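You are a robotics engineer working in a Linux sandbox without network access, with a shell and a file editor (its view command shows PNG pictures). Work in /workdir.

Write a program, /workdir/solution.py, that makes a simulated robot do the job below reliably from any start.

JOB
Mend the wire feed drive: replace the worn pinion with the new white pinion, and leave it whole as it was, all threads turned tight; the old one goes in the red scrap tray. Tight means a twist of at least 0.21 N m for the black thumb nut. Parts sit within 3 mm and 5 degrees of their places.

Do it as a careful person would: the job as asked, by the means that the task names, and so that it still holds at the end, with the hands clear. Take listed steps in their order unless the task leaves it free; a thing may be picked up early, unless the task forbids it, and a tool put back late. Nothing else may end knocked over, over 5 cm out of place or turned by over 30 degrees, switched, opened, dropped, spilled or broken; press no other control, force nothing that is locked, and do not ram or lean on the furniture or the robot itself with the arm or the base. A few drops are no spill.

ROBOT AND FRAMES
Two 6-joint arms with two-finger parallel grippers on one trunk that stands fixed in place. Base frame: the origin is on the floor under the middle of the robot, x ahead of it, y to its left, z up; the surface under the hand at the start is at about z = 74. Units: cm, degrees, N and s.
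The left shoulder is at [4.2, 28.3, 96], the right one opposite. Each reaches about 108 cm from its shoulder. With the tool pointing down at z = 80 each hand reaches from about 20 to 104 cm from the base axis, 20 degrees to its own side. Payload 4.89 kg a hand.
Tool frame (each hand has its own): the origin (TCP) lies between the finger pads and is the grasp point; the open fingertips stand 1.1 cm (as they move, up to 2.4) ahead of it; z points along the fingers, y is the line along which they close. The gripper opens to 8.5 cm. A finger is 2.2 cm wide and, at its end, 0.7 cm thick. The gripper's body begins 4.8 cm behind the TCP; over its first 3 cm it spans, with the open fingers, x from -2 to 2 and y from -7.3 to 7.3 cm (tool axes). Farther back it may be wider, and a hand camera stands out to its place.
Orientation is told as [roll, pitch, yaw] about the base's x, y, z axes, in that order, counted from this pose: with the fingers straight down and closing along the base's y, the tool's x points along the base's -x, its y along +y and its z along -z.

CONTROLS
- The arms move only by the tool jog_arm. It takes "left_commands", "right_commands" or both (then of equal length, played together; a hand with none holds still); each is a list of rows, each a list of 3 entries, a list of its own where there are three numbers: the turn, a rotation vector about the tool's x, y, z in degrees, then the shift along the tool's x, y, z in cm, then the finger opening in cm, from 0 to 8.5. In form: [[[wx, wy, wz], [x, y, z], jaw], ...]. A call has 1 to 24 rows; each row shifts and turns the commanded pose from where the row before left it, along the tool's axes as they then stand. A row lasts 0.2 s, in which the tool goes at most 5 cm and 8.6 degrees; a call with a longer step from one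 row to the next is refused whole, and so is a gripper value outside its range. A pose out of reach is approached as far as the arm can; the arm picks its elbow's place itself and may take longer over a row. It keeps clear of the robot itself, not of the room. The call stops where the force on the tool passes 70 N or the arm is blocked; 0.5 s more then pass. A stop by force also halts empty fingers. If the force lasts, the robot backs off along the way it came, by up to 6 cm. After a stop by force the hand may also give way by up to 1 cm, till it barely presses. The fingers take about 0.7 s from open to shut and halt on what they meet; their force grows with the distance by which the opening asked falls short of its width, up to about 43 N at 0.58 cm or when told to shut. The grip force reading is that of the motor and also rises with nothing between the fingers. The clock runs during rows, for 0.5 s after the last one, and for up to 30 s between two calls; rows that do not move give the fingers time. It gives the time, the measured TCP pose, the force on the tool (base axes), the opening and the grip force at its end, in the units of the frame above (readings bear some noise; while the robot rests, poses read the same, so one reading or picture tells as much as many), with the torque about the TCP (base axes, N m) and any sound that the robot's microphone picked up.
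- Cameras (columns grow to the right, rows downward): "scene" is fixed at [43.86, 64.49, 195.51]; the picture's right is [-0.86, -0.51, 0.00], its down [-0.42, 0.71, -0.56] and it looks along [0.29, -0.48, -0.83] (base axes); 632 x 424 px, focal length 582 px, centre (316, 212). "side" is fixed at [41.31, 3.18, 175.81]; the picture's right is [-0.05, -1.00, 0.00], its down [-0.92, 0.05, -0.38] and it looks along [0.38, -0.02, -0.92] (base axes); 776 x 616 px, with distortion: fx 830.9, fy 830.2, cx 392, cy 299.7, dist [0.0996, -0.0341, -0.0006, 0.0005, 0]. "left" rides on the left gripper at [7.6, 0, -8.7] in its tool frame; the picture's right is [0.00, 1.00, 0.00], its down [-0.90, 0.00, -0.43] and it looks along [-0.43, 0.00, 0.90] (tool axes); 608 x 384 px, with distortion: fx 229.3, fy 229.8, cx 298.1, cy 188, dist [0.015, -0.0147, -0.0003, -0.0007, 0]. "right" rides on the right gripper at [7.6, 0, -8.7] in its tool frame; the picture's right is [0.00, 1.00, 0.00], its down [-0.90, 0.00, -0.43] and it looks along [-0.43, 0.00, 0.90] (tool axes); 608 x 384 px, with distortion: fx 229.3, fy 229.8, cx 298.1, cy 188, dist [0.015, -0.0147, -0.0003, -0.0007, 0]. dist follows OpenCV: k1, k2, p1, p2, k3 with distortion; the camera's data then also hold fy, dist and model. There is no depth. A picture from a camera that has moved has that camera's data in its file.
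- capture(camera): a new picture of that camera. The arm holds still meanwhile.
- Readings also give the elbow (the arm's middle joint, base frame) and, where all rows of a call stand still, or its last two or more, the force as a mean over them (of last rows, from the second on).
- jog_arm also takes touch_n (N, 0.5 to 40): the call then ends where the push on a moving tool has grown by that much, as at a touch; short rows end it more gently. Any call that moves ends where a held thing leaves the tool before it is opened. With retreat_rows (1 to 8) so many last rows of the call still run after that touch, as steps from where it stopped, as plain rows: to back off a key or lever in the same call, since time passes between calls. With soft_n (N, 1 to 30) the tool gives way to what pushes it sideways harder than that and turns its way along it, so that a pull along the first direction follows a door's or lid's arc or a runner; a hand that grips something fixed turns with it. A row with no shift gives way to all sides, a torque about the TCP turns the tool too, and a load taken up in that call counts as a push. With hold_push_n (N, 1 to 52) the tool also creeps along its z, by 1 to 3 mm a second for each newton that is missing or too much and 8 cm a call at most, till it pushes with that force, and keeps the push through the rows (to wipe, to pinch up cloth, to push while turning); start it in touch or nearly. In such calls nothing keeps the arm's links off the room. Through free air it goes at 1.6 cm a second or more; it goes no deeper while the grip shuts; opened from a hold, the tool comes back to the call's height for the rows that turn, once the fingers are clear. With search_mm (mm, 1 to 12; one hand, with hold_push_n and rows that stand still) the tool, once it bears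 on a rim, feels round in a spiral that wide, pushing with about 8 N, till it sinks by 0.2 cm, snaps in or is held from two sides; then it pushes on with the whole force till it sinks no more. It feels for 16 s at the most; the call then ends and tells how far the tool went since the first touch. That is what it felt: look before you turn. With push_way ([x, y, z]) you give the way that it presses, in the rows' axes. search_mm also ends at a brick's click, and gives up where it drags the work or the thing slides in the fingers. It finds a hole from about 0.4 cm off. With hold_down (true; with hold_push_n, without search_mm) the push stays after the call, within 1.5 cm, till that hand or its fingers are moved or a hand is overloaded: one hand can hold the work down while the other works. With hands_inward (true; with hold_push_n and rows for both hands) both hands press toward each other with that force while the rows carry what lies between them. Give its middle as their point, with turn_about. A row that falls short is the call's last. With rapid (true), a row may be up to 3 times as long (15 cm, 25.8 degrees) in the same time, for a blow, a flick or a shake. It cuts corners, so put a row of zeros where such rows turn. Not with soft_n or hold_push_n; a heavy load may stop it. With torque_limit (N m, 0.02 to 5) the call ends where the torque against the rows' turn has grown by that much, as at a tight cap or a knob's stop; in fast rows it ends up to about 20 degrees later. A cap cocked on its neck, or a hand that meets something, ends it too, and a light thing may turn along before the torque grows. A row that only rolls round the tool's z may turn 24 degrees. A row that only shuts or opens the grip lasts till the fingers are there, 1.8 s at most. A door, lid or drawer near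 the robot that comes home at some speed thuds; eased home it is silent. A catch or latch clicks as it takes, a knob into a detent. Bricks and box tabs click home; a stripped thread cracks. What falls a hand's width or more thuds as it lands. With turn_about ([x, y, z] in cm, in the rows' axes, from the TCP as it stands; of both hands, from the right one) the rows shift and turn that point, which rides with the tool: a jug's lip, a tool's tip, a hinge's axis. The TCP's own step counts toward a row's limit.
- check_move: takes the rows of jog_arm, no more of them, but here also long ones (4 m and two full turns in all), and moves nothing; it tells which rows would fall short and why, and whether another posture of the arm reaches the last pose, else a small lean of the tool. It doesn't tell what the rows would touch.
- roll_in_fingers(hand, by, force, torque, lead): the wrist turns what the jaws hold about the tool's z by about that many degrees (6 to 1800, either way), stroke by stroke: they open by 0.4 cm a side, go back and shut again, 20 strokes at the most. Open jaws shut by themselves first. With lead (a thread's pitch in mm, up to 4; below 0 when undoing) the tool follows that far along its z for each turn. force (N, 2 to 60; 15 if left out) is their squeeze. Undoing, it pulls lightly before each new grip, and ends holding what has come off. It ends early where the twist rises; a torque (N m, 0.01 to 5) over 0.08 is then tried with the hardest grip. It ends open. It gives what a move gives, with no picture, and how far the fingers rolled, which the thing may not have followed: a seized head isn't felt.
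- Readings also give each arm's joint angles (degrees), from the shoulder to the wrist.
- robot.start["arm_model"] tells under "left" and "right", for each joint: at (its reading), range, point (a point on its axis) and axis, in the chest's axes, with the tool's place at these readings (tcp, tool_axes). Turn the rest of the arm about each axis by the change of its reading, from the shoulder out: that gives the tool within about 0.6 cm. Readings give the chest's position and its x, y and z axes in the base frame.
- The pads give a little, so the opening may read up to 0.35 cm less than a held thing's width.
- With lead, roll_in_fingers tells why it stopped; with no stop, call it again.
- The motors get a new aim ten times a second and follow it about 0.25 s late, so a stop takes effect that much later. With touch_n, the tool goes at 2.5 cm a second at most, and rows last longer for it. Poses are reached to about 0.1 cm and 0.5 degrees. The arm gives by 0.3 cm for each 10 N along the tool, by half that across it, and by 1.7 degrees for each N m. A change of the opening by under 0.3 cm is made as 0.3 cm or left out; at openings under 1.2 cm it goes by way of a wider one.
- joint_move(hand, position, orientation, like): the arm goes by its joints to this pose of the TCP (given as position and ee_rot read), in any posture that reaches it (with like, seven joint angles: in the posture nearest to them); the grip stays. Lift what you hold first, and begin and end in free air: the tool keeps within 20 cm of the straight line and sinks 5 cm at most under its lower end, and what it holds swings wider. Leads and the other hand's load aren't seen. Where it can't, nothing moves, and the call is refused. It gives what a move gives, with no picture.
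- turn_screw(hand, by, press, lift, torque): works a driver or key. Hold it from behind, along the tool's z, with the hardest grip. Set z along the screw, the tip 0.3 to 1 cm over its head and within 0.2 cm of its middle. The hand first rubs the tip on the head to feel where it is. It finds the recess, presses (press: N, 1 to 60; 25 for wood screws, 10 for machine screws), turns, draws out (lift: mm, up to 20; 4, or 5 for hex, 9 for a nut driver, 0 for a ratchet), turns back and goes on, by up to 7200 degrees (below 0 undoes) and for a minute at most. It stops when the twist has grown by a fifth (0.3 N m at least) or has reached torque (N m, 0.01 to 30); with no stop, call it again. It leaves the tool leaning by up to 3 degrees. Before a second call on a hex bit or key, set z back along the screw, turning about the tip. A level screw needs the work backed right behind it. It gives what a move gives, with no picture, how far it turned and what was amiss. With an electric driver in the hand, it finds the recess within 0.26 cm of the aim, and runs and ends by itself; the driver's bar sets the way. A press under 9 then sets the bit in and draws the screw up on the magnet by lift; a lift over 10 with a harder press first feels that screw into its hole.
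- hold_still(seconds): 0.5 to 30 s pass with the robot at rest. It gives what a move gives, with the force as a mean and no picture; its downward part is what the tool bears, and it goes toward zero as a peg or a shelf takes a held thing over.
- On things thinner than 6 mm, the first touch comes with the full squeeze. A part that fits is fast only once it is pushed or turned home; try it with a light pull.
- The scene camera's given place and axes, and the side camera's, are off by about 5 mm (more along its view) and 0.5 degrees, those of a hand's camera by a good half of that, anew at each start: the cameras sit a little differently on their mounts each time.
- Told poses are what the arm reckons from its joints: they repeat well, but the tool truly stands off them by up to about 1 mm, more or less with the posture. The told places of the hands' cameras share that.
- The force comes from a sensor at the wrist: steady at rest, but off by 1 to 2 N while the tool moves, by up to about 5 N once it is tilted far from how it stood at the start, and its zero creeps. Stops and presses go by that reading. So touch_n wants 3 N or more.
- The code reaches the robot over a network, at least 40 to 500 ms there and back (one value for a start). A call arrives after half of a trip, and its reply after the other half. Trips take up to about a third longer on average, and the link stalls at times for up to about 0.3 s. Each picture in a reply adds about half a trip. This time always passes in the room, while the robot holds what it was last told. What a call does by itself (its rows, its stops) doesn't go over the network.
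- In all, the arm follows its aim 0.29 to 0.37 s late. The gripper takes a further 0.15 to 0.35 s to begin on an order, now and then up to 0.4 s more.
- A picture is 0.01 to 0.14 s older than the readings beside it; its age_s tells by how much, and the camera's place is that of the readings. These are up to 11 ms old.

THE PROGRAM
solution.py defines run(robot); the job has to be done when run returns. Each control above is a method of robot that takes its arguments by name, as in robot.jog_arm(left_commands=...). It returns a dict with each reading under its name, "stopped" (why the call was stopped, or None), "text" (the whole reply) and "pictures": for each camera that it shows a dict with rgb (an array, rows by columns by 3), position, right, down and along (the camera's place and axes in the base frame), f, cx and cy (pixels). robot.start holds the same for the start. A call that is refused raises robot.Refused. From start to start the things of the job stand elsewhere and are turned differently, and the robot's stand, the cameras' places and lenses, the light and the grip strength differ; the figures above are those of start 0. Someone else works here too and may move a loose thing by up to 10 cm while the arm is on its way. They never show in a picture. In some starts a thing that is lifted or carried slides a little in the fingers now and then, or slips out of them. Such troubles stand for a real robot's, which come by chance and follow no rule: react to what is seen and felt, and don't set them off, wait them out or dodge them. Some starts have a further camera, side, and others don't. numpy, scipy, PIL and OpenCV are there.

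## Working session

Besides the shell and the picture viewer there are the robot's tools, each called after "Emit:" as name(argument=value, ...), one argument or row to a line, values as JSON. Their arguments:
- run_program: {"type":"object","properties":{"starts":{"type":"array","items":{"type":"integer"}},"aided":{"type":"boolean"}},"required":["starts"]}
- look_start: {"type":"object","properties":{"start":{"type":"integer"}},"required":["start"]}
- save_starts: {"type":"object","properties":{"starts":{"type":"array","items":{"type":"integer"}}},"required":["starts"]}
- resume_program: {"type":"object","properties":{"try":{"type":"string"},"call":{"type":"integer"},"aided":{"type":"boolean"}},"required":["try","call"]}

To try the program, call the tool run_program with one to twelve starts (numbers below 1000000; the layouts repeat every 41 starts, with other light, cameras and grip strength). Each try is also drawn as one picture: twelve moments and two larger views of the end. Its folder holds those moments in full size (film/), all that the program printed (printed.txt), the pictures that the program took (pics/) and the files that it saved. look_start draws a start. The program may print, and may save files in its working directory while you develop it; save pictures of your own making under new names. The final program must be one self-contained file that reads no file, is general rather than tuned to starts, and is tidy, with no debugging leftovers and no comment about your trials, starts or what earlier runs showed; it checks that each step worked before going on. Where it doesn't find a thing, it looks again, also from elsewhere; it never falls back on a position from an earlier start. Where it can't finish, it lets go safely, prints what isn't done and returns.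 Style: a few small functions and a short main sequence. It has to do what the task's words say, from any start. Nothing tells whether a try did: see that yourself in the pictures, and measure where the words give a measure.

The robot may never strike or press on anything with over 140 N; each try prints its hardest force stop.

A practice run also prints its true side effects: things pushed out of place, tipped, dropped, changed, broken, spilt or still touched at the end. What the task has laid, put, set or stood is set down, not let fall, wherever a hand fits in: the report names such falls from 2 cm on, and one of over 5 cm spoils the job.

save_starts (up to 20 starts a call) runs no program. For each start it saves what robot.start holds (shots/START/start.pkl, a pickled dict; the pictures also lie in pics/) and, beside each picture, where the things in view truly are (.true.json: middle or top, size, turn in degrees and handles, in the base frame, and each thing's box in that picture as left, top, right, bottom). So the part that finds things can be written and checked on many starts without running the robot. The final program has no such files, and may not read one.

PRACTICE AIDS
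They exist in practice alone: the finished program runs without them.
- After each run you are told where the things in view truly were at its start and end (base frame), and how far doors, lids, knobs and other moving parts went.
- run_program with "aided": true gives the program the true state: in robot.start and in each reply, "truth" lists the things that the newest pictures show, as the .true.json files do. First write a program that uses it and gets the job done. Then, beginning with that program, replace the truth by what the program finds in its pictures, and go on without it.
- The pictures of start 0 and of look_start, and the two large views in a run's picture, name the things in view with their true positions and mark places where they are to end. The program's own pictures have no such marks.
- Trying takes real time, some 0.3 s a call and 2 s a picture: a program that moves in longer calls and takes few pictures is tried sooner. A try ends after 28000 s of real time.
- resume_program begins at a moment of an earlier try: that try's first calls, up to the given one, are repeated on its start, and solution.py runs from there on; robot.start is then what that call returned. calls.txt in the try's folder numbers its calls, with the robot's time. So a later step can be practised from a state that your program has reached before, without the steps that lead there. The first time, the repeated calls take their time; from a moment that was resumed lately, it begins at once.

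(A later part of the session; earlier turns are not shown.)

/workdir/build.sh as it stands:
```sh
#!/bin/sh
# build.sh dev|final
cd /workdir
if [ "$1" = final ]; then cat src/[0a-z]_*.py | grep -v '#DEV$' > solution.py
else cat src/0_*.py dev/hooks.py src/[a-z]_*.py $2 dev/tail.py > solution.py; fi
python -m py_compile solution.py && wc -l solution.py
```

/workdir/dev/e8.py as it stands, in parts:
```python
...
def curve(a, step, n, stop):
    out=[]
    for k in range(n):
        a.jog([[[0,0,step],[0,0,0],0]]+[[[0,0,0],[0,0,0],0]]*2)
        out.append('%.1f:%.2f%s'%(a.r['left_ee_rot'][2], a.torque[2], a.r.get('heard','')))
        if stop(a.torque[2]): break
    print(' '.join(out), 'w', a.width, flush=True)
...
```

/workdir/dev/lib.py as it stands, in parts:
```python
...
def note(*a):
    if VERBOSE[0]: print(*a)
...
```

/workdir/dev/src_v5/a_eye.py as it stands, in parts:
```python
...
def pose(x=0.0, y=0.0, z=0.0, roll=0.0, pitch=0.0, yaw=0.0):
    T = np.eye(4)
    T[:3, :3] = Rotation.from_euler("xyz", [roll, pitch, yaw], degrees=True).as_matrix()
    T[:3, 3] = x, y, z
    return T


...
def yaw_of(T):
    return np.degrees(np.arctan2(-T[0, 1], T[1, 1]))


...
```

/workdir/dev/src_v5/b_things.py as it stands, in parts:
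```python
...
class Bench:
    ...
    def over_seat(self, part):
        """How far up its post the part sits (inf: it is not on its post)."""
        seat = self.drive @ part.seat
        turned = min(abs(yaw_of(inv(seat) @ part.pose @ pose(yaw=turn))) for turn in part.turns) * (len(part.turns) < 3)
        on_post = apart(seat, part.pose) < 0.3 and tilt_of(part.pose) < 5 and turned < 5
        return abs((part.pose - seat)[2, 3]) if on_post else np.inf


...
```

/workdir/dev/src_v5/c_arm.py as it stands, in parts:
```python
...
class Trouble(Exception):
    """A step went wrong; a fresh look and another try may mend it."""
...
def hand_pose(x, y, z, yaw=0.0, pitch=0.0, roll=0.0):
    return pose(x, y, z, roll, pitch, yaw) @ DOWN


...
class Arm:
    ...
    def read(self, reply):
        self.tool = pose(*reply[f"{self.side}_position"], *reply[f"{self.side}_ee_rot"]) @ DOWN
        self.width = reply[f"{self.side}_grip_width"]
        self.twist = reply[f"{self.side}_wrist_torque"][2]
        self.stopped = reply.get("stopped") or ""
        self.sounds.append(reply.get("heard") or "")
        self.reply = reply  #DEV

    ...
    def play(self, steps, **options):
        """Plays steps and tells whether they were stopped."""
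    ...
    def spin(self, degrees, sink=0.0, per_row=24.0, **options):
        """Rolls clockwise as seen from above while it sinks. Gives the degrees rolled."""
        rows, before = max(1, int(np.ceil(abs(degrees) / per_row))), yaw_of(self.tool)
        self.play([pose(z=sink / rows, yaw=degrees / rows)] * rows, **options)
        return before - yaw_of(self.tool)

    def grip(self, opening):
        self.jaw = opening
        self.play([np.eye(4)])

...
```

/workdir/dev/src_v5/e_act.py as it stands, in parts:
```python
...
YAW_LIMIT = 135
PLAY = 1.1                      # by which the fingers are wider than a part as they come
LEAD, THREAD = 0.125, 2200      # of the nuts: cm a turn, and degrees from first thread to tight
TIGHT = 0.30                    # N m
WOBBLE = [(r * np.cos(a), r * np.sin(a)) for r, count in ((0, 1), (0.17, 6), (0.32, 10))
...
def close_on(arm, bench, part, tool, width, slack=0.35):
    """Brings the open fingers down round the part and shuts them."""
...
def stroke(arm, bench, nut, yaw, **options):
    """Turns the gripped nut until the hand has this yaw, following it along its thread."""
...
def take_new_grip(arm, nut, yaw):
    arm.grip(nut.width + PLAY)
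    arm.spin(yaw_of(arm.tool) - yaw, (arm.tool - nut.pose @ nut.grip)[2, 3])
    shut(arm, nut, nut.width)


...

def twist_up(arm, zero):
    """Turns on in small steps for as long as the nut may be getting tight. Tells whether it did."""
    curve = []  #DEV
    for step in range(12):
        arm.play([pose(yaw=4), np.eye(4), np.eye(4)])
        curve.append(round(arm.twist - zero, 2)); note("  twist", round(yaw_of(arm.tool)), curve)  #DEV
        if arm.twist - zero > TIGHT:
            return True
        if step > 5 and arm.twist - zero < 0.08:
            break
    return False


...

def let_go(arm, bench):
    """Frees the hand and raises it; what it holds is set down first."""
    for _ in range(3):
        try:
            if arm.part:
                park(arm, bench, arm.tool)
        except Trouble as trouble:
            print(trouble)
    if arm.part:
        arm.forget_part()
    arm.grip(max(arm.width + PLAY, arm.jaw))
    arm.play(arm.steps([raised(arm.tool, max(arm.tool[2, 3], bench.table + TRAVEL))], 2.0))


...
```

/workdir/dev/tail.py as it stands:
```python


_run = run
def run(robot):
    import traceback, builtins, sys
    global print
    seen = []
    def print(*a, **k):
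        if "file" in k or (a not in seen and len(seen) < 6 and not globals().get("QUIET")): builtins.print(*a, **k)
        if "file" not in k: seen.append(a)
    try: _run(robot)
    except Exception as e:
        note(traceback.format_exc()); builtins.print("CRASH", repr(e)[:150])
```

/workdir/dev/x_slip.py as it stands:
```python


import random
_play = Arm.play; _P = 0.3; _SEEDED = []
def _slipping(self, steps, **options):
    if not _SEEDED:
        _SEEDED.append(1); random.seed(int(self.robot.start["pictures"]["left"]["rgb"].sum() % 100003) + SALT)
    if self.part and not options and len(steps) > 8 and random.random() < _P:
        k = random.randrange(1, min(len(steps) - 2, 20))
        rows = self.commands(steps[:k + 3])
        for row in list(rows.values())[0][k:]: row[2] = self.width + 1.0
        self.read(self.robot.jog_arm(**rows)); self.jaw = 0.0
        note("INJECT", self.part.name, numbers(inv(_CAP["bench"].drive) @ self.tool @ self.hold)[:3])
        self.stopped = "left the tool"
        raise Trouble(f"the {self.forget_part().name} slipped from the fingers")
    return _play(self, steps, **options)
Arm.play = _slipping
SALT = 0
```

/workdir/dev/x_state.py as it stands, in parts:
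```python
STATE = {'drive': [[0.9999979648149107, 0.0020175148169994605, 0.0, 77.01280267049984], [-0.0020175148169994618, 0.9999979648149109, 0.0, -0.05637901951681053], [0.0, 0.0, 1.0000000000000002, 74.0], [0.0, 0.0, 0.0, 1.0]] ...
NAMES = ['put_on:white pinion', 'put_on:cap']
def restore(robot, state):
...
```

View /workdir/v/a.png

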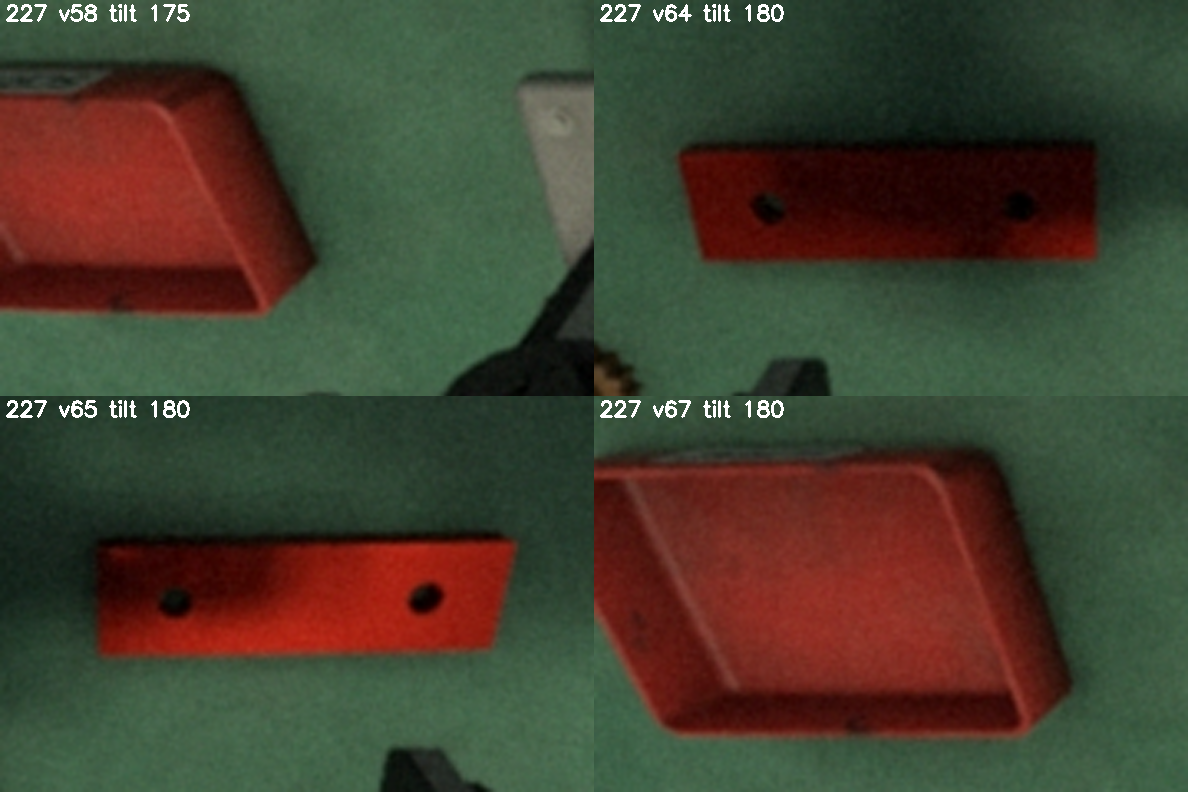

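```bash
cd /workdir && python - <<'E'
import pickle,cv2,numpy as np
def load(r,n):
    p=pickle.load(open(f'/workdir/runs/{r}/v{n:03d}.pkl','rb')); return p,cv2.imdecode(p['jpg'],1)[:,:,::-1]
def crop(r,n):
    p,im=load(r,n)
    t=[t for t in p['truth'] if 'bar' in t['name']]
    c=np.array(t[0]['centre'])-p['position']; x=int(p['cx']+p['f']*c@p['right']/(c@p['along'])); y=int(p['cy']+p['f']*c@p['down']/(c@p['along']))
    x=np.clip(x,90,608-90); y=np.clip(y,60,384-60)
    o=cv2.resize(im[y-60:y+60,x-90:x+90],None,fx=3.3,fy=3.3,interpolation=cv2.INTER_CUBIC)
    cv2.putText(o,f"{r[-3:]} v{n} tilt {t[0].get('tilt') if t else '?'}",(5,20),0,0.7,(255,255,255),2)
    print(t)
    return o
a=[crop('028_start225',56),crop('028_start225',57),crop('028_start227',58),crop('028_start227',59)]
cv2.imwrite('/workdir/v/a.png',np.vstack([np.hstack(a[:2]),np.hstack(a[2:])]))
E
```

```text
[{'name': 'red bearing bar', 'centre': [43.9, 12.9, 74.5], 'size': [10.4, 3.0, 1.0], 'yaw': -90.0, 'tilt': 0, 'foot_top_z': [74.0, 75.0]}]
[{'name': 'red bearing bar', 'centre': [43.9, 12.9, 74.5], 'size': [10.4, 3.0, 1.0], 'yaw': -90.0, 'tilt': 0, 'foot_top_z': [74.0, 75.0]}]
[{'name': 'red bearing bar', 'centre': [59.4, 8.9, 74.8], 'size': [10.4, 3.0, 1.0], 'yaw': -110.0, 'tilt': 175, 'foot_top_z': [74.0, 75.5]}]
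[{'name': 'red bearing bar', 'centre': [59.4, 8.9, 74.8], 'size': [10.4, 3.0, 1.0], 'yaw': -110.0, 'tilt': 175, 'foot_top_z': [74.0, 75.5]}]
```

View /workdir/v/a.png

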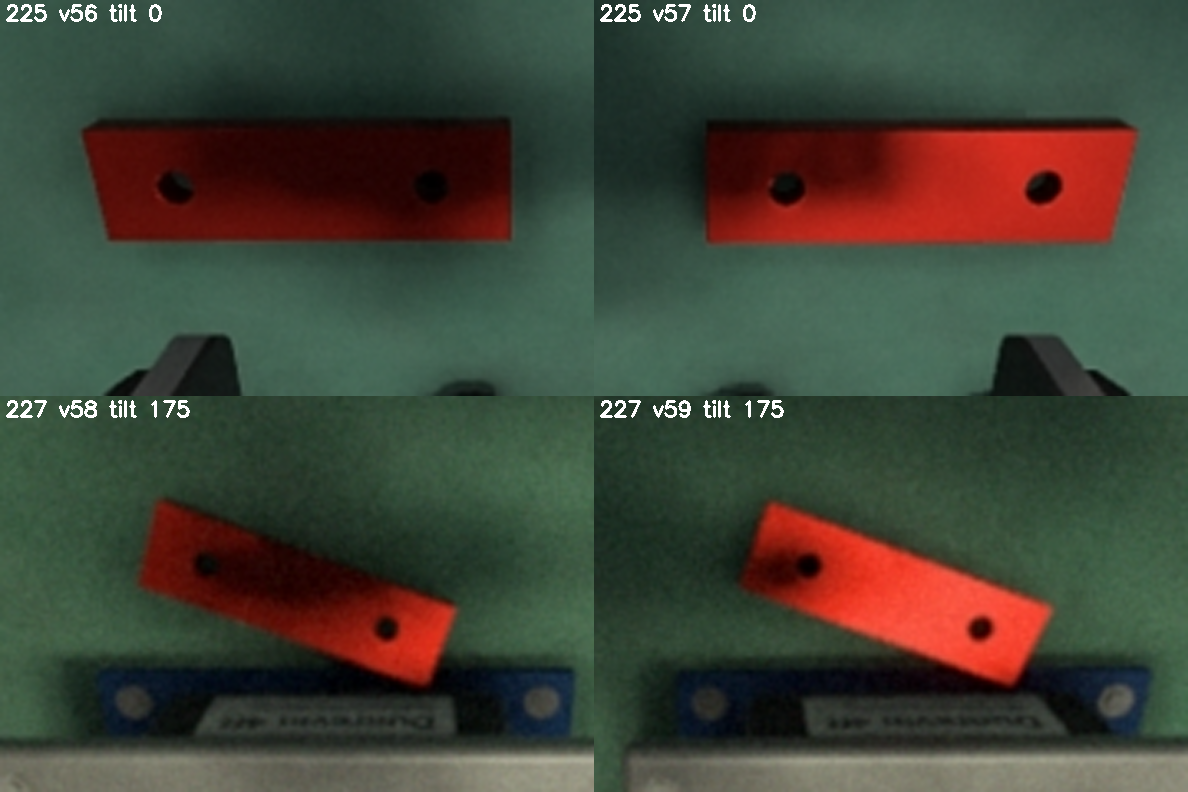

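```bash
cd /workdir && python - <<'E'
import pickle,cv2,numpy as np,glob,collections
res=collections.defaultdict(lambda: collections.defaultdict(list))
for f in sorted(glob.glob('runs/0[12]*/v*.pkl')):
    p=pickle.load(open(f,'rb'))
    if not p.get('truth'): continue
    t=[t for t in p['truth'] if 'bar' in t['name'] and 'tilt' in t]
    if not t: continue
    c=np.array(t[0]['centre'])-p['position']
    if np.linalg.norm(c)<23 and t[0]['centre'][2]<74.7 and t[0]['tilt'] in (0,180):
        res[f.split('/')[1]][t[0]['tilt']].append((round(np.linalg.norm(c),1),f[-7:-4]))
for r,d in res.items():
    if 180 in d: print(r,{k:sorted(v)[:4] for k,v in d.items()})
E
```

```text
019_start201 {180: [(np.float64(18.2), '025'), (np.float64(18.2), '076'), (np.float64(18.4), '056'), (np.float64(19.8), '022')]}
023_start211 {0: [(np.float64(18.8), '049'), (np.float64(18.9), '024'), (np.float64(19.4), '022'), (np.float64(19.4), '054')], 180: [(np.float64(19.4), '068'), (np.float64(20.3), '070'), (np.float64(20.3), '079'), (np.float64(20.3), '088')]}
028_start227 {180: [(np.float64(20.4), '064'), (np.float64(20.4), '065')]}
```

```bash
cd /workdir && python - <<'E'
import pickle,cv2,numpy as np
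def load(r,n):
    p=pickle.load(open(f'/workdir/runs/{r}/v{n:03d}.pkl','rb')); return p,cv2.imdecode(p['jpg'],1)[:,:,::-1]
def crop(r,n):
    p,im=load(r,n)
    t=[t for t in p['truth'] if 'bar' in t['name']]
    c=np.array(t[0]['centre'])-p['position']; x=int(p['cx']+p['f']*c@p['right']/(c@p['along'])); y=int(p['cy']+p['f']*c@p['down']/(c@p['along']))
    x=np.clip(x,75,608-75); y=np.clip(y,45,384-45)
    o=cv2.resize(im[y-45:y+45,x-75:x+75],None,fx=4,fy=4,interpolation=cv2.INTER_CUBIC)
    o=np.clip(o*1.4,0,255).astype(np.uint8)
    cv2.putText(o,f"{r[-3:]} v{n} tilt {t[0].get('tilt') if t else '?'}",(5,20),0,0.7,(255,255,255),2)
    return o
a=[crop('023_start211',n) for n in (49,24,68,70)]+[crop('019_start201',n) for n in (25,76)]
cv2.imwrite('/workdir/v/a.png',np.vstack([np.hstack(a[:2]),np.hstack(a[2:4]),np.hstack(a[4:])]))
E
```

```text
(no output)
```

View /workdir/v/a.png

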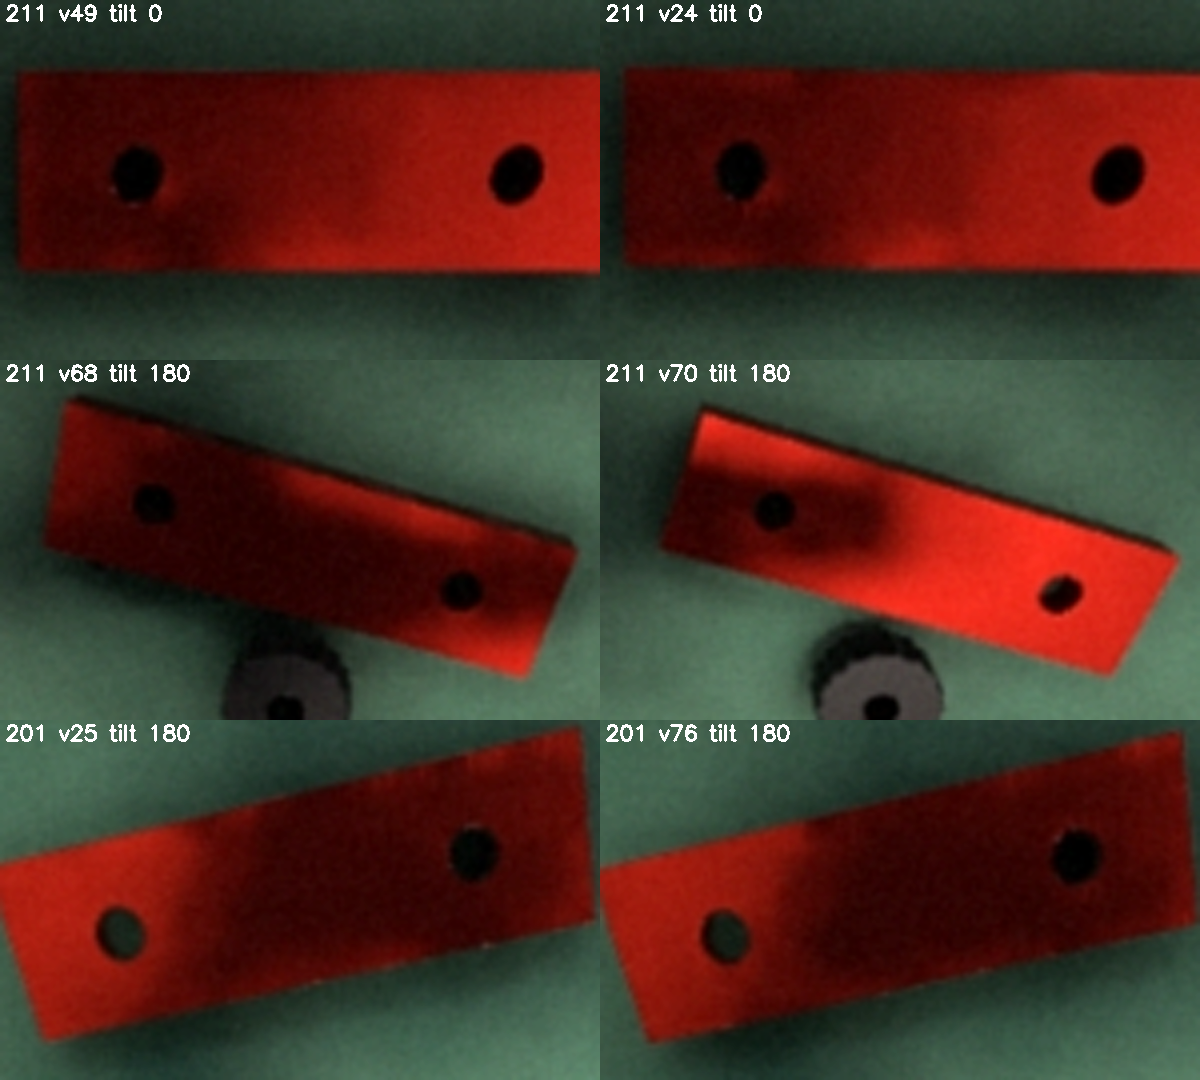

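```bash
cd /workdir && grep -l -i crack runs/*/log.txt; cat dev/mkres.py; cat dev/x_state.py | cut -c1-200; tail -5 runs/028_start231/calls.txt | cut -c1-200; for r in runs/028*; do grep "twist" $r/log.txt | awk '{print}' | python -c "
import sys,re
L=[l.split('[')[1].strip(']\n').replace('np.float64','') for l in sys.stdin]
print([a for a,b in zip(L,L[1:]+['']) if len(b)<=len(a)])"; done
```

```text
from lib import *
run,n,names=sys.argv[1],int(sys.argv[2]),sys.argv[3:]
p=pickle.load(open(f'/workdir/runs/{run}/v{n:03d}.pkl','rb'))
L=lambda T: None if T is None else T.tolist()
card=p['card'] if p.get('card') is not None else card_in([lv(run,k) for k in (2,3,4,5)],p['drive'])
st=dict(drive=L(p['drive']),card=L(card),tray=L(p['tray']),correction=L(p['correction']),poses={k:L(v) for k,v in p['poses'].items()})
open('/workdir/dev/x_state.py','w').write(f'\nSTATE = {st!r}\nNAMES = {names!r}\n'+open('/workdir/dev/x_resume.py').read())
caps=[l.split()[0] for l in open(f'/workdir/runs/{run}/calls.txt') if 'capture' in l]; print('call',caps[n-1])

STATE = {'drive': [[0.9999979648149107, 0.0020175148169994605, 0.0, 77.01280267049984], [-0.0020175148169994618, 0.9999979648149109, 0.0, -0.05637901951681053], [0.0, 0.0, 1.0000000000000002, 74.0], [
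NAMES = ['put_on:white pinion', 'put_on:cap']


def restore(robot, state):
    left, right = Arm(robot, "left"), Arm(robot, "right")
    left.other, right.other = right, left
    old, new = make_parts()
    bench = Bench([*old, new]); watch(robot, bench)
    bench.drive, bench.tray, left.correction = np.array(state["drive"]), np.array(state["tray"]), np.array(state["correction"])
    bench.card = np.array(state["card"])
    for part in bench.parts:
        T = state["poses"][part.name]
        part.pose = None if T is None else np.array(T)
        part.settled = T is not None and bench.over_seat(part) < 0.3
    return left, right, bench, {p.name: p for p in bench.parts}

def run(robot):
    left, right, bench, named = restore(robot, STATE)
    for name in NAMES:
        step, name = name.split(":"); named[name].settled = False
        note("RESULT", name, any(attempt(bench, globals()[step], left, named[name]) for _ in range(7)))
497 1094.3 s capture
498 1096.2 s jog_arm
499 1096.3 s capture
500 1101.8 s jog_arm
501 1104.2 s jog_arm
['0.23, 0.29, 0.29, 0.17, 0.17, 0.01, 0.14, 0.32', '0.2, 0.26, 0.43']
['0.24, 0.28, 0.31', '0.13, 0.26, 0.41']
['0.2, 0.27, 0.23, 0.21, 0.07, 0.1, 0.31', '0.19, 0.27, 0.28, 0.39']
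['0.25, 0.31', '0.22, 0.26, 0.38']
['0.33', '0.23, 0.28, 0.4']
['0.22, 0.28, 0.25, 0.21, 0.12, 0.02, 0.24, 0.43', '0.18, 0.26, 0.37']
['0.28, 0.35', '0.25, 0.34']
['0.23, 0.29, 0.32', '0.35']
```

```bash
cd /workdir && cat > dev/x_break.py <<'E'

def run(robot):
    left, right, bench, named = restore(robot, STATE)
    for name, way in NAMES:
        nut = named[name]; nut.pose = bench.drive @ nut.seat
        close_on(left, bench, nut, hand_pose(*(nut.pose @ nut.grip)[:3, 3], 30), nut.width)
        left.play([np.eye(4)] * 3); zero = left.twist; curve = []
        for k in range(22):
            left.play([pose(yaw=way * 1.0), np.eye(4), np.eye(4)]); curve.append((round(float(yaw_of(left.tool)), 1), round(left.twist - zero, 2)))
        print(name, way, curve, left.sounds[-22:] if any(left.sounds[-22:]) else "")
        let_go(left, bench)
E
cd dev && n=$(ls ../runs/028_start225/v*.pkl | wc -l) && grep -n "== scrap" -B3 ../runs/028_start225/log.txt | head -5 && grep -B400 -m1 "== scrap" ../runs/028_start225/log.txt | grep view | tail -1
```

```text
669-1101.6   guess truth black thumb nut [ 0.03  3.15 12.18] yaw 20.0 tilt 0
670-1101.6   guess truth black thumb nut [ 0.04 -3.25 12.18] yaw 115.0 tilt 0
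671-1101.6 found right thumb nut [-0.01 -3.21 11.43  0.    0.   -0.  ] tilt 0
672:1101.6 == scrap ['worn pinion']
--
1101.6 view 67
```

```bash
cd /workdir/dev && python mkres.py 028_start225 67 x && python - <<'E'
s=open('/workdir/dev/x_state.py').read()
s=s.replace("NAMES = ['x']","NAMES = [('left thumb nut',-1),('right thumb nut',-1)]")+open('/workdir/dev/x_break.py').read()
open('/workdir/dev/x_state.py','w').write(s)
E
cd .. && ./build.sh dev dev/x_state.py
```

```text
call 485
1266 solution.py
```

Emit:
resume_program(
  try="028_start225",
  call=485,
  aided=true,
)

```text
start 225: the program ran to its end; ended at 1187 s after 56 calls; force stops 0; side effects: none; picture: runs/029_start225/film.png
truly, at the start (base frame, cm): white pinion middle [67.8, 32.8, 74.9], turned 103.0 degrees; brass wire guide middle [74.9, 5.0, 83.1], turned -90.0 degrees; red bearing bar middle [72.0, 5.0, 84.9], turned -90.0 degrees; steel feed roller middle [72.0, 8.2, 83.1], turned -90.0 degrees; steel feed roller middle [72.0, 1.8, 83.1], turned -90.0 degrees; black thumb nut middle [72.0, 8.2, 86.2], turned -90.0 degrees; black thumb nut middle [72.0, 1.8, 86.2], turned -90.0 degrees; worn pinion middle [72.0, 5.0, 82.0], turned -90.0 degrees; scrap top [75.0, -27.0, 74.4], turned -90.0 degrees; red scrap tray middle [75.0, -27.0, 75.5], turned -90.0 degrees
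truly, at the end (base frame, cm): white pinion middle [72.0, 5.0, 82.0], turned 101.0 degrees; brass wire guide middle [74.9, 5.0, 83.1], turned -90.0 degrees; red bearing bar middle [72.0, 5.0, 84.9], turned -90.0 degrees; steel feed roller middle [72.0, 8.2, 83.1], turned -90.0 degrees; steel feed roller middle [72.0, 1.7, 83.1], turned -89.0 degrees; blue pinion cap middle [72.0, 5.0, 83.6], turned -90.0 degrees; black thumb nut middle [72.0, 8.2, 86.2], turned 42.0 degrees; black thumb nut middle [72.0, 1.8, 86.2], turned 123.0 degrees; worn pinion middle [58.0, -13.0, 74.9], turned -90.0 degrees; scrap top [75.0, -27.0, 74.4], turned -90.0 degrees; leaflet middle [101.9, 6.1, 87.3], turned -87.0 degrees; red scrap tray middle [75.0, -27.0, 75.5], turned -90.0 degrees
left thumb nut -1 [(30.7, -0.19), (31.6, -0.17), (32.7, -0.11), (33.5, -0.07), (34.8, -0.09), (35.6, -0.15), (36.6, -0.11), (38.0, -0.12), (38.8, -0.12), (39.7, -0.12), (40.8, -0.1), (41.7, -0.02), (42.8, -0.08), (43.7, -0.07), (44.9, -0.02), (45.8, -0.07), (46.8, -0.03), (48.0, -0.02), (49.0, 0.0), (49.9, 0.0), (50.9, 0.0), (51.8, -0.01)] 
right thumb nut -1 [(30.4, -0.09), (31.3, -0.2), (32.3, -0.09), (33.3, -0.15), (34.3, -0.11), (35.8, -0.08), (36.6, -0.09), (37.5, -0.06), (38.6, -0.01), (39.8, 0.0), (40.6, -0.08), (41.5, -0.13), (42.4, -0.18), (43.1, -0.16), (44.3, -0.22), (45.1, -0.24), (46.4, -0.24), (47.1, -0.19), (48.4, -0.16), (49.2, -0.15), (50.5, -0.17), (51.4, -0.23)]
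```

```bash
cd /workdir && cat > dev/x_break.py <<'E'

def nut_yaw(robot, nut):
    r = robot.capture(camera="left"); T = r.get("truth"); T = T.get("things") if isinstance(T, dict) else T
    T = [t for t in T if "nut" in t["name"] and abs(t["centre"][1] - nut.pose[1, 3]) < 1]
    return T[0]["yaw"] if T else None

def run(robot):
    left, right, bench, named = restore(robot, STATE)
    for name, plan in NAMES:
        nut = named[name]; nut.pose = bench.drive @ nut.seat
        close_on(left, bench, nut, hand_pose(*(nut.pose @ nut.grip)[:3, 3], 30), nut.width)
        left.play([np.eye(4)] * 3); zero = left.twist
        print(name, "zero", zero, "width", left.width, "grip", left.reply["left_grasp_force"], "true", nut_yaw(robot, nut), "keys", list(left.reply.keys()))
        for way, count in plan:
            curve = []
            for k in range(count):
                left.play([pose(yaw=way), np.eye(4), np.eye(4)])
                curve.append("%.1f %s %.2f w%.2f" % (yaw_of(left.tool), nut_yaw(robot, nut), left.twist - zero, left.width))
            print(name, way, " | ".join(curve), [s for s in left.sounds[-count:] if s])
        let_go(left, bench)
E
grep -B400 -m1 "== take_off" runs/028_start225/log.txt | grep view | tail -1
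```

```text
  57.4 view 10
```

```bash
cd /workdir/dev && python mkres.py 028_start225 11 x && python - <<'E'
s=open('/workdir/dev/x_state.py').read()
s=s.replace("NAMES = ['x']","NAMES = [('left thumb nut',[(-2,18),(2,26),(-2,18)])]")+open('/workdir/dev/x_break.py').read()
open('/workdir/dev/x_state.py','w').write(s)
E
cd .. && ./build.sh dev dev/x_state.py
```

```text
call 29
1275 solution.py
```

Emit:
resume_program(
  try="028_start225",
  call=29,
  aided=true,
)

```text
start 225: the program ran to its end; ended at 191 s after 131 calls; force stops 0; side effects: none; picture: runs/030_start225/film.png
truly, at the start (base frame, cm): white pinion middle [67.8, 32.8, 74.9], turned 103.0 degrees; brass wire guide middle [74.9, 5.0, 83.1], turned -90.0 degrees; red bearing bar middle [72.0, 5.0, 84.9], turned -90.0 degrees; steel feed roller middle [72.0, 8.2, 83.1], turned -90.0 degrees; steel feed roller middle [72.0, 1.8, 83.1], turned -90.0 degrees; black thumb nut middle [72.0, 8.2, 86.2], turned -90.0 degrees; black thumb nut middle [72.0, 1.8, 86.2], turned -90.0 degrees; worn pinion middle [72.0, 5.0, 82.0], turned -90.0 degrees; scrap top [75.0, -27.0, 74.4], turned -90.0 degrees; red scrap tray middle [75.0, -27.0, 75.5], turned -90.0 degrees
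truly, at the end (base frame, cm): white pinion middle [67.8, 32.8, 74.9], turned 103.0 degrees; brass wire guide middle [74.9, 5.0, 83.1], turned -90.0 degrees; red bearing bar middle [72.0, 5.0, 84.9], turned -90.0 degrees; steel feed roller middle [72.0, 8.2, 83.1], turned -90.0 degrees; steel feed roller middle [72.0, 1.8, 83.1], turned -90.0 degrees; black thumb nut middle [72.0, 8.2, 86.2], turned -59.0 degrees; black thumb nut middle [72.0, 1.8, 86.2], turned -90.0 degrees; worn pinion middle [72.0, 5.0, 82.0], turned -90.0 degrees; scrap top [75.0, -27.0, 74.4], turned -90.0 degrees; leaflet middle [101.9, 6.1, 87.3], turned -87.0 degrees; red scrap tray middle [75.0, -27.0, 75.5], turned -90.0 degrees
left thumb nut zero 0.01 width 2.75 grip 46.7 true -90.0 keys ['stopped', 'text', 'time', 'left_position', 'left_ee_rot', 'left_force', 'left_mean force', 'left_wrist_torque', 'left_grip_width', 'left_grasp_force', 'left_joint angles', 'left_elbow', 'right_position', 'right_ee_rot', 'right_force', 'right_mean force', 'right_wrist_torque', 'right_grip_width', 'right_grasp_force', 'right_joint angles', 'right_elbow', "left joints allow a turn about the tool's z of", 'chest position', 'chest axes', 'truth', 'pictures']
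left thumb nut -2 31.7 -88.0 -0.06 w2.75 | 33.8 -86.0 -0.07 w2.75 | 35.9 -84.0 -0.06 w2.75 | 38.0 -82.0 -0.05 w2.75 | 40.1 -80.0 -0.05 w2.75 | 42.0 -78.0 -0.04 w2.75 | 44.1 -76.0 -0.04 w2.75 | 46.0 -74.0 -0.05 w2.75 | 48.0 -72.0 -0.03 w2.75 | 50.0 -70.0 -0.05 w2.75 | 52.0 -68.0 -0.05 w2.75 | 53.7 -66.0 -0.05 w2.75 | 56.0 -64.0 -0.04 w2.75 | 58.0 -62.0 -0.06 w2.75 | 59.9 -60.0 -0.06 w2.75 | 62.1 -57.0 -0.05 w2.75 | 63.8 -56.0 -0.04 w2.75 | 65.9 -54.0 -0.05 w2.75 []
left thumb nut 2 64.1 -55.0 0.00 w2.75 | 62.0 -57.0 0.02 w2.75 | 60.2 -59.0 0.01 w2.75 | 58.0 -61.0 0.02 w2.75 | 55.9 -63.0 -0.01 w2.75 | 54.2 -65.0 0.01 w2.75 | 52.1 -67.0 -0.04 w2.75 | 49.9 -68.0 0.01 w2.75 | 48.2 -70.0 -0.02 w2.75 | 46.0 -72.0 -0.01 w2.75 | 44.0 -74.0 0.00 w2.75 | 42.0 -76.0 -0.03 w2.75 | 39.9 -78.0 -0.06 w2.75 | 38.0 -79.0 -0.03 w2.75 | 36.3 -81.0 0.00 w2.75 | 34.1 -83.0 0.02 w2.75 | 32.0 -84.0 0.02 w2.75 | 29.9 -86.0 0.02 w2.75 | 28.0 -88.0 0.03 w2.75 | 25.9 -90.0 0.05 w2.75 | 24.0 -91.0 0.01 w2.75 | 21.9 -92.0 0.02 w2.72 | 19.9 -92.0 -0.01 w2.72 | 18.2 -93.0 0.05 w2.69 | 16.3 -94.0 0.08 w2.69 | 14.4 -96.0 0.01 w2.69 []
left thumb nut -2 15.6 -94.0 -0.06 w2.69 | 17.9 -92.0 -0.08 w2.69 | 19.9 -90.0 -0.10 w2.69 | 22.0 -88.0 -0.02 w2.69 | 23.9 -86.0 -0.07 w2.69 | 25.8 -84.0 -0.04 w2.69 | 27.7 -82.0 -0.05 w2.69 | 29.6 -80.0 -0.06 w2.69 | 31.8 -77.0 -0.06 w2.69 | 33.8 -75.0 -0.02 w2.69 | 35.9 -73.0 -0.06 w2.69 | 37.9 -71.0 -0.06 w2.69 | 40.1 -69.0 -0.06 w2.69 | 42.0 -67.0 -0.03 w2.69 | 44.0 -65.0 -0.05 w2.69 | 46.0 -63.0 -0.07 w2.69 | 48.1 -61.0 -0.05 w2.69 | 50.0 -59.0 -0.06 w2.69 []
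```

```bash
cd /workdir && sed -i "s/^NAMES = .*/NAMES = [('left thumb nut',[(0,4),(2,45),(0,3),(-1.5,30)])]/" dev/x_state.py && ./build.sh dev dev/x_state.py
```

```text
1275 solution.py
```

Emit:
resume_program(
  try="028_start225",
  call=29,
  aided=true,
)

```text
start 225: the program ran to its end; ended at 229 s after 171 calls; force stops 0; side effects: none; picture: runs/031_start225/film.png
truly, at the start (base frame, cm): white pinion middle [67.8, 32.8, 74.9], turned 103.0 degrees; brass wire guide middle [74.9, 5.0, 83.1], turned -90.0 degrees; red bearing bar middle [72.0, 5.0, 84.9], turned -90.0 degrees; steel feed roller middle [72.0, 8.2, 83.1], turned -90.0 degrees; steel feed roller middle [72.0, 1.8, 83.1], turned -90.0 degrees; black thumb nut middle [72.0, 8.2, 86.2], turned -90.0 degrees; black thumb nut middle [72.0, 1.8, 86.2], turned -90.0 degrees; worn pinion middle [72.0, 5.0, 82.0], turned -90.0 degrees; scrap top [75.0, -27.0, 74.4], turned -90.0 degrees; red scrap tray middle [75.0, -27.0, 75.5], turned -90.0 degrees
truly, at the end (base frame, cm): white pinion middle [67.8, 32.8, 74.9], turned 103.0 degrees; brass wire guide middle [74.9, 5.0, 83.1], turned -90.0 degrees; red bearing bar middle [72.0, 5.0, 84.9], turned -90.0 degrees; steel feed roller middle [72.0, 8.2, 83.1], turned -90.0 degrees; steel feed roller middle [72.0, 1.8, 83.1], turned -90.0 degrees; black thumb nut middle [72.0, 8.2, 86.2], turned -89.0 degrees; black thumb nut middle [72.0, 1.8, 86.2], turned -90.0 degrees; worn pinion middle [72.0, 5.0, 82.0], turned -90.0 degrees; scrap top [75.0, -27.0, 74.4], turned -90.0 degrees; leaflet middle [101.9, 6.1, 87.3], turned -87.0 degrees; red scrap tray middle [75.0, -27.0, 75.5], turned -90.0 degrees
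'left_joint angles', 'left_elbow', 'right_position', 'right_ee_rot', 'right_force', 'right_mean force', 'right_wrist_torque', 'right_grip_width', 'right_grasp_force', 'right_joint angles', 'right_elbow', "left joints allow a turn about the tool's z of", 'chest position', 'chest axes', 'truth', 'pictures']
left thumb nut 0 29.9 -90.0 0.00 w2.75 | 29.9 -90.0 0.00 w2.75 | 29.9 -90.0 0.00 w2.75 | 29.9 -90.0 -0.01 w2.75 []
left thumb nut 2 27.9 -92.0 0.08 w2.75 | 26.0 -94.0 0.08 w2.75 | 24.1 -96.0 0.10 w2.75 | 22.2 -98.0 0.08 w2.75 | 20.2 -99.0 0.22 w2.75 | 18.3 -101.0 0.13 w2.75 | 16.3 -101.0 0.09 w2.75 | 14.0 -101.0 0.10 w2.75 | 11.9 -101.0 0.07 w2.72 | 9.9 -101.0 -0.03 w2.69 | 8.3 -101.0 0.10 w2.69 | 6.4 -103.0 0.07 w2.69 | 4.3 -104.0 0.26 w2.69 | 2.2 -106.0 0.30 w2.64 | 0.3 -107.0 0.28 w2.69 | -1.7 -109.0 0.24 w2.69 | -3.5 -110.0 0.41 w2.69 | -5.7 -112.0 0.22 w2.69 | -7.4 -114.0 0.36 w2.69 | -9.5 -115.0 0.29 w2.69 | -11.5 -117.0 0.43 w2.69 | -13.3 -118.0 0.37 w2.69 | -15.3 -120.0 0.41 w2.72 | -17.2 -121.0 0.45 w2.72 | -19.1 -123.0 0.40 w2.72 | -21.1 -124.0 0.49 w2.72 | -23.2 -124.0 0.44 w2.75 | -25.3 -124.0 0.38 w2.75 | -27.6 -125.0 0.19 w2.75 | -29.6 -125.0 0.46 w2.75 | -31.3 -125.0 0.46 w2.81 | -33.5 -126.0 0.38 w2.81 | -35.5 -126.0 0.19 w2.81 | -37.8 -126.0 0.32 w2.81 | -39.7 -126.0 0.19 w2.81 | -41.7 -126.0 0.14 w2.75 | -44.0 -126.0 0.01 w2.75 | -46.2 -126.0 0.04 w2.75 | -48.1 -126.0 0.01 w2.72 | -50.1 -126.0 -0.11 w2.72 | -52.0 -126.0 -0.01 w2.69 | -53.7 -126.0 0.26 w2.64 | -55.2 -126.0 0.34 w2.69 | -57.0 -126.0 0.54 w2.69 | -59.1 -127.0 0.60 w2.72 []
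left thumb nut 0 -59.6 -127.0 0.32 w2.72 | -59.7 -127.0 0.27 w2.72 | -59.7 -127.0 0.21 w2.72 []
left thumb nut -1.5 -58.7 -127.0 0.06 w2.69 | -57.2 -127.0 -0.08 w2.69 | -55.9 -127.0 -0.30 w2.69 | -54.7 -127.0 -0.24 w2.64 | -53.4 -127.0 -0.35 w2.69 | -51.8 -126.0 -0.40 w2.69 | -50.3 -125.0 -0.43 w2.69 | -48.8 -124.0 -0.45 w2.72 | -47.3 -123.0 -0.34 w2.72 | -45.8 -122.0 -0.32 w2.72 | -44.2 -120.0 -0.40 w2.72 | -42.7 -119.0 -0.45 w2.72 | -41.0 -117.0 -0.43 w2.72 | -39.7 -116.0 -0.26 w2.72 | -38.1 -114.0 -0.41 w2.72 | -36.5 -113.0 -0.24 w2.72 | -35.2 -111.0 -0.21 w2.72 | -33.5 -109.0 -0.22 w2.72 | -31.9 -108.0 -0.21 w2.72 | -30.6 -106.0 -0.25 w2.72 | -29.1 -104.0 -0.24 w2.69 | -27.4 -102.0 -0.21 w2.69 | -26.1 -101.0 -0.16 w2.69 | -24.5 -99.0 -0.17 w2.69 | -22.8 -97.0 -0.15 w2.69 | -21.3 -96.0 -0.10 w2.69 | -19.8 -94.0 -0.05 w2.69 | -18.2 -92.0 -0.02 w2.69 | -16.8 -91.0 -0.03 w2.69 | -15.3 -89.0 0.00 w2.69 []
```

```bash
cd /workdir && ls shots | wc -l; python - <<'E'
import pickle,glob
p=pickle.load(open(sorted(glob.glob('shots/*/start.pkl'))[3],'rb'))
print([k for k in p]); print(p.get('text','')[:1500])
E
ls runs/028_start225 | grep -v '^v'; for r in runs/02[248]_*; do [ -f $r/log.txt ] && echo -n "${r##*start}: " && grep "twist" $r/log.txt | python -c "
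import sys,re
L=[l.split('[')[1].strip(']\n').replace('np.float64','') for l in sys.stdin]
print([a for a,b in zip(L,L[1:]+['']) if len(b)<=len(a)])"; done | grep -v "^22[5-9]\|^23"
```

```text
40
['stopped', 'text', 'time', 'left_position', 'left_ee_rot', 'left_force', 'left_wrist_torque', 'left_grip_width', 'left_grasp_force', 'left_joint angles', 'left_elbow', 'right_position', 'right_ee_rot', 'right_force', 'right_wrist_torque', 'right_grip_width', 'right_grasp_force', 'right_joint angles', 'right_elbow', 'chest position', 'chest axes', 'pictures', 'arm_model']
time: 0.0
left_position: [53.17, 17.62, 114.7]
left_ee_rot: [0.0, -0.1, -0.1]
left_force: [0.0, 0.0, 0.0]
left_wrist_torque: [0.0, 0.0, 0.0]
left_grip_width: 8.52
left_grasp_force: 0.0
left_joint angles: [12.7, 2.9, 0.0, 86.5, 89.4, 90.0, 12.6]
left_elbow: [7.91, 40.81, 138.41]
right_position: [69.93, -38.4, 105.05]
right_ee_rot: [-0.1, -0.1, 0.0]
right_force: [0.0, 0.0, 0.0]
right_wrist_torque: [0.0, 0.0, 0.0]
right_grip_width: 8.52
right_grasp_force: 0.0
right_joint angles: [-8.8, 19.2, 0.0, 81.0, 100.3, 90.1, -8.8]
right_elbow: [19.89, -43.51, 136.08]
chest position: [0.0, -0.0, 96.0]
chest axes: [[1.0, -0.0002, 0.0], [0.0002, 1.0, 0.0], [0.0, 0.0, 1.0]]
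calls.txt
film
film.png
log.txt
pics
printed.txt
solution.py
217: ['0.25, 0.2, 0.29, 0.33', '0.27, 0.33']
218: []
219: ['0.29, 0.34', '0.11, 0.31']
220: []
221: ['0.12, 0.26, 0.14, 0.1, 0.07, 0.08, 0.26, 0.44', '0.24, 0.31']
222: ['0.29, 0.36', '0.15, 0.31']
223: ['0.26, 0.32', '0.1, 0.22, 0.36']
224: []
```

```bash
cd /workdir && python - <<'E'
s=open('src/e_act.py').read()
a=s.index("def twist_up"); b=s.index("def let_go")
s=s[:a]+'''def twist_up(arm, nut):
    """Turns a nut in small steps until it is firm or the fingers slide round it. Tells whether it is tight."""
    arm.grip(nut.width + PLAY)
    zero, twists, best = arm.twist, [0.0, 0.0], 0.0
    take_new_grip(arm, nut, YAW_LIMIT)
    for step in range(30):
        arm.play([pose(yaw=3), np.eye(4), np.eye(4)])
        twists.append(arm.twist - zero)
        best = max(best, np.mean(twists[-3:]))
        if best > FIRM or step > 12 and best < 0.1:
            break
    note("  twist", np.array(twists), round(best, 2), "grip", arm.reply[arm.side + "_grasp_force"])  #DEV
    return best > TIGHT


def screw_on(arm, bench, nut):
    """Turns the nut that is gripped on its stud until it is tight."""
    turned = 0.0
    while turned < 2 * THREAD:
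        take_new_grip(arm, nut, YAW_LIMIT)
        turned += 20 + stroke(arm, bench, nut, -YAW_LIMIT, per_row=24 if bench.over_seat(nut) > 0.3 else 8, torque_limit=0.2)
        note("stroke", round(turned), arm.stopped[:40], arm.twist, arm.width, arm.tool[2, 3], bench.over_seat(nut))  #DEV
        if arm.stopped and twist_up(arm, nut):
            return
    raise Trouble(f"the {nut.name} does not get tight")


'''+s[b:]
s=s.replace("TIGHT = 0.30                    # N m","TIGHT, FIRM = 0.26, 0.38        # N m: the least twist that will do, and the one aimed at")
open('src/e_act.py','w').write(s)
E
cat > dev/x_break.py <<'E'

def nut_yaw(robot, nut):
    r = robot.capture(camera="left"); T = r.get("truth"); T = T.get("things") if isinstance(T, dict) else T
    T = [t for t in T if "nut" in t["name"] and abs(t["centre"][1] - nut.pose[1, 3]) < 1]
    return T[0]["yaw"] if T else None

def run(robot):
    left, right, bench, named = restore(robot, STATE)
    for name, plan in NAMES:
        nut = named[name]; nut.pose = bench.drive @ nut.seat
        close_on(left, bench, nut, hand_pose(*(nut.pose @ nut.grip)[:3, 3], 130), nut.width)
        print("before", nut_yaw(robot, nut), "tight?", twist_up(left, nut), "after", nut_yaw(robot, nut))
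        for k in range(plan):
            take_new_grip(left, nut, 130); left.sounds.clear()
            left.spin(260, per_row=(8, 24)[k % 2])
            print("forced", nut_yaw(robot, nut), [s for s in left.sounds if s], left.stopped)
        if plan: print("tight?", twist_up(left, nut), "after", nut_yaw(robot, nut))
        let_go(left, bench)
E
cd dev && python mkres.py 028_start225 11 x && python - <<'E'
s=open('/workdir/dev/x_state.py').read()
s=s.replace("NAMES = ['x']","NAMES = [('left thumb nut',0),('right thumb nut',4)]")+open('/workdir/dev/x_break.py').read()
open('/workdir/dev/x_state.py','w').write(s)
E
cd .. && ./build.sh dev dev/x_state.py
```

```text
call 29
1273 solution.py
```

Emit:
resume_program(
  try="028_start225",
  call=29,
  aided=true,
)

```text
start 225: the program ran to its end; ended at 205 s after 84 calls; force stops 0; side effects: none; picture: runs/032_start225/film.png
truly, at the start (base frame, cm): white pinion middle [67.8, 32.8, 74.9], turned 103.0 degrees; brass wire guide middle [74.9, 5.0, 83.1], turned -90.0 degrees; red bearing bar middle [72.0, 5.0, 84.9], turned -90.0 degrees; steel feed roller middle [72.0, 8.2, 83.1], turned -90.0 degrees; steel feed roller middle [72.0, 1.8, 83.1], turned -90.0 degrees; black thumb nut middle [72.0, 8.2, 86.2], turned -90.0 degrees; black thumb nut middle [72.0, 1.8, 86.2], turned -90.0 degrees; worn pinion middle [72.0, 5.0, 82.0], turned -90.0 degrees; scrap top [75.0, -27.0, 74.4], turned -90.0 degrees; red scrap tray middle [75.0, -27.0, 75.5], turned -90.0 degrees
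truly, at the end (base frame, cm): white pinion middle [67.8, 32.8, 74.9], turned 103.0 degrees; brass wire guide middle [74.9, 5.0, 83.1], turned -90.0 degrees; red bearing bar middle [72.0, 5.0, 84.9], turned -90.0 degrees; steel feed roller middle [72.0, 8.2, 83.1], turned -90.0 degrees; steel feed roller middle [72.0, 1.8, 83.1], turned -90.0 degrees; black thumb nut middle [72.0, 8.2, 86.2], turned -117.0 degrees; black thumb nut middle [72.0, 1.8, 86.2], turned -130.0 degrees; worn pinion middle [72.0, 5.0, 82.0], turned -90.0 degrees; scrap top [75.0, -27.0, 74.4], turned -90.0 degrees; leaflet middle [101.9, 6.1, 87.3], turned -87.0 degrees; red scrap tray middle [75.0, -27.0, 75.5], turned -90.0 degrees
before -90.0 tight? True after -117.0
before -90.0 tight? True after -122.0
forced -126.0 [] 
forced -127.0 [] 
forced -129.0 []
```

```bash
cd /workdir && grep twist runs/032_start225/log.txt
```

```text
 100.3   twist [0.   0.   0.06 0.06 0.06 0.01 0.07 0.1  0.18 0.23 0.15 0.26 0.33 0.35 0.49] 0.39 grip 46.8
 137.3   twist [ 0.    0.    0.09 -0.02  0.02  0.06  0.15  0.11  0.15  0.11  0.27  0.23  0.35  0.35  0.34  0.44  0.54] 0.44 grip 46.6
 201.9   twist [ 0.    0.    0.09 -0.04  0.04  0.19  0.38  0.53  0.51] 0.47 grip 47.3
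```

```bash
cd /workdir && ./build.sh dev dev/x_slip.py
```

```text
1250 solution.py
```

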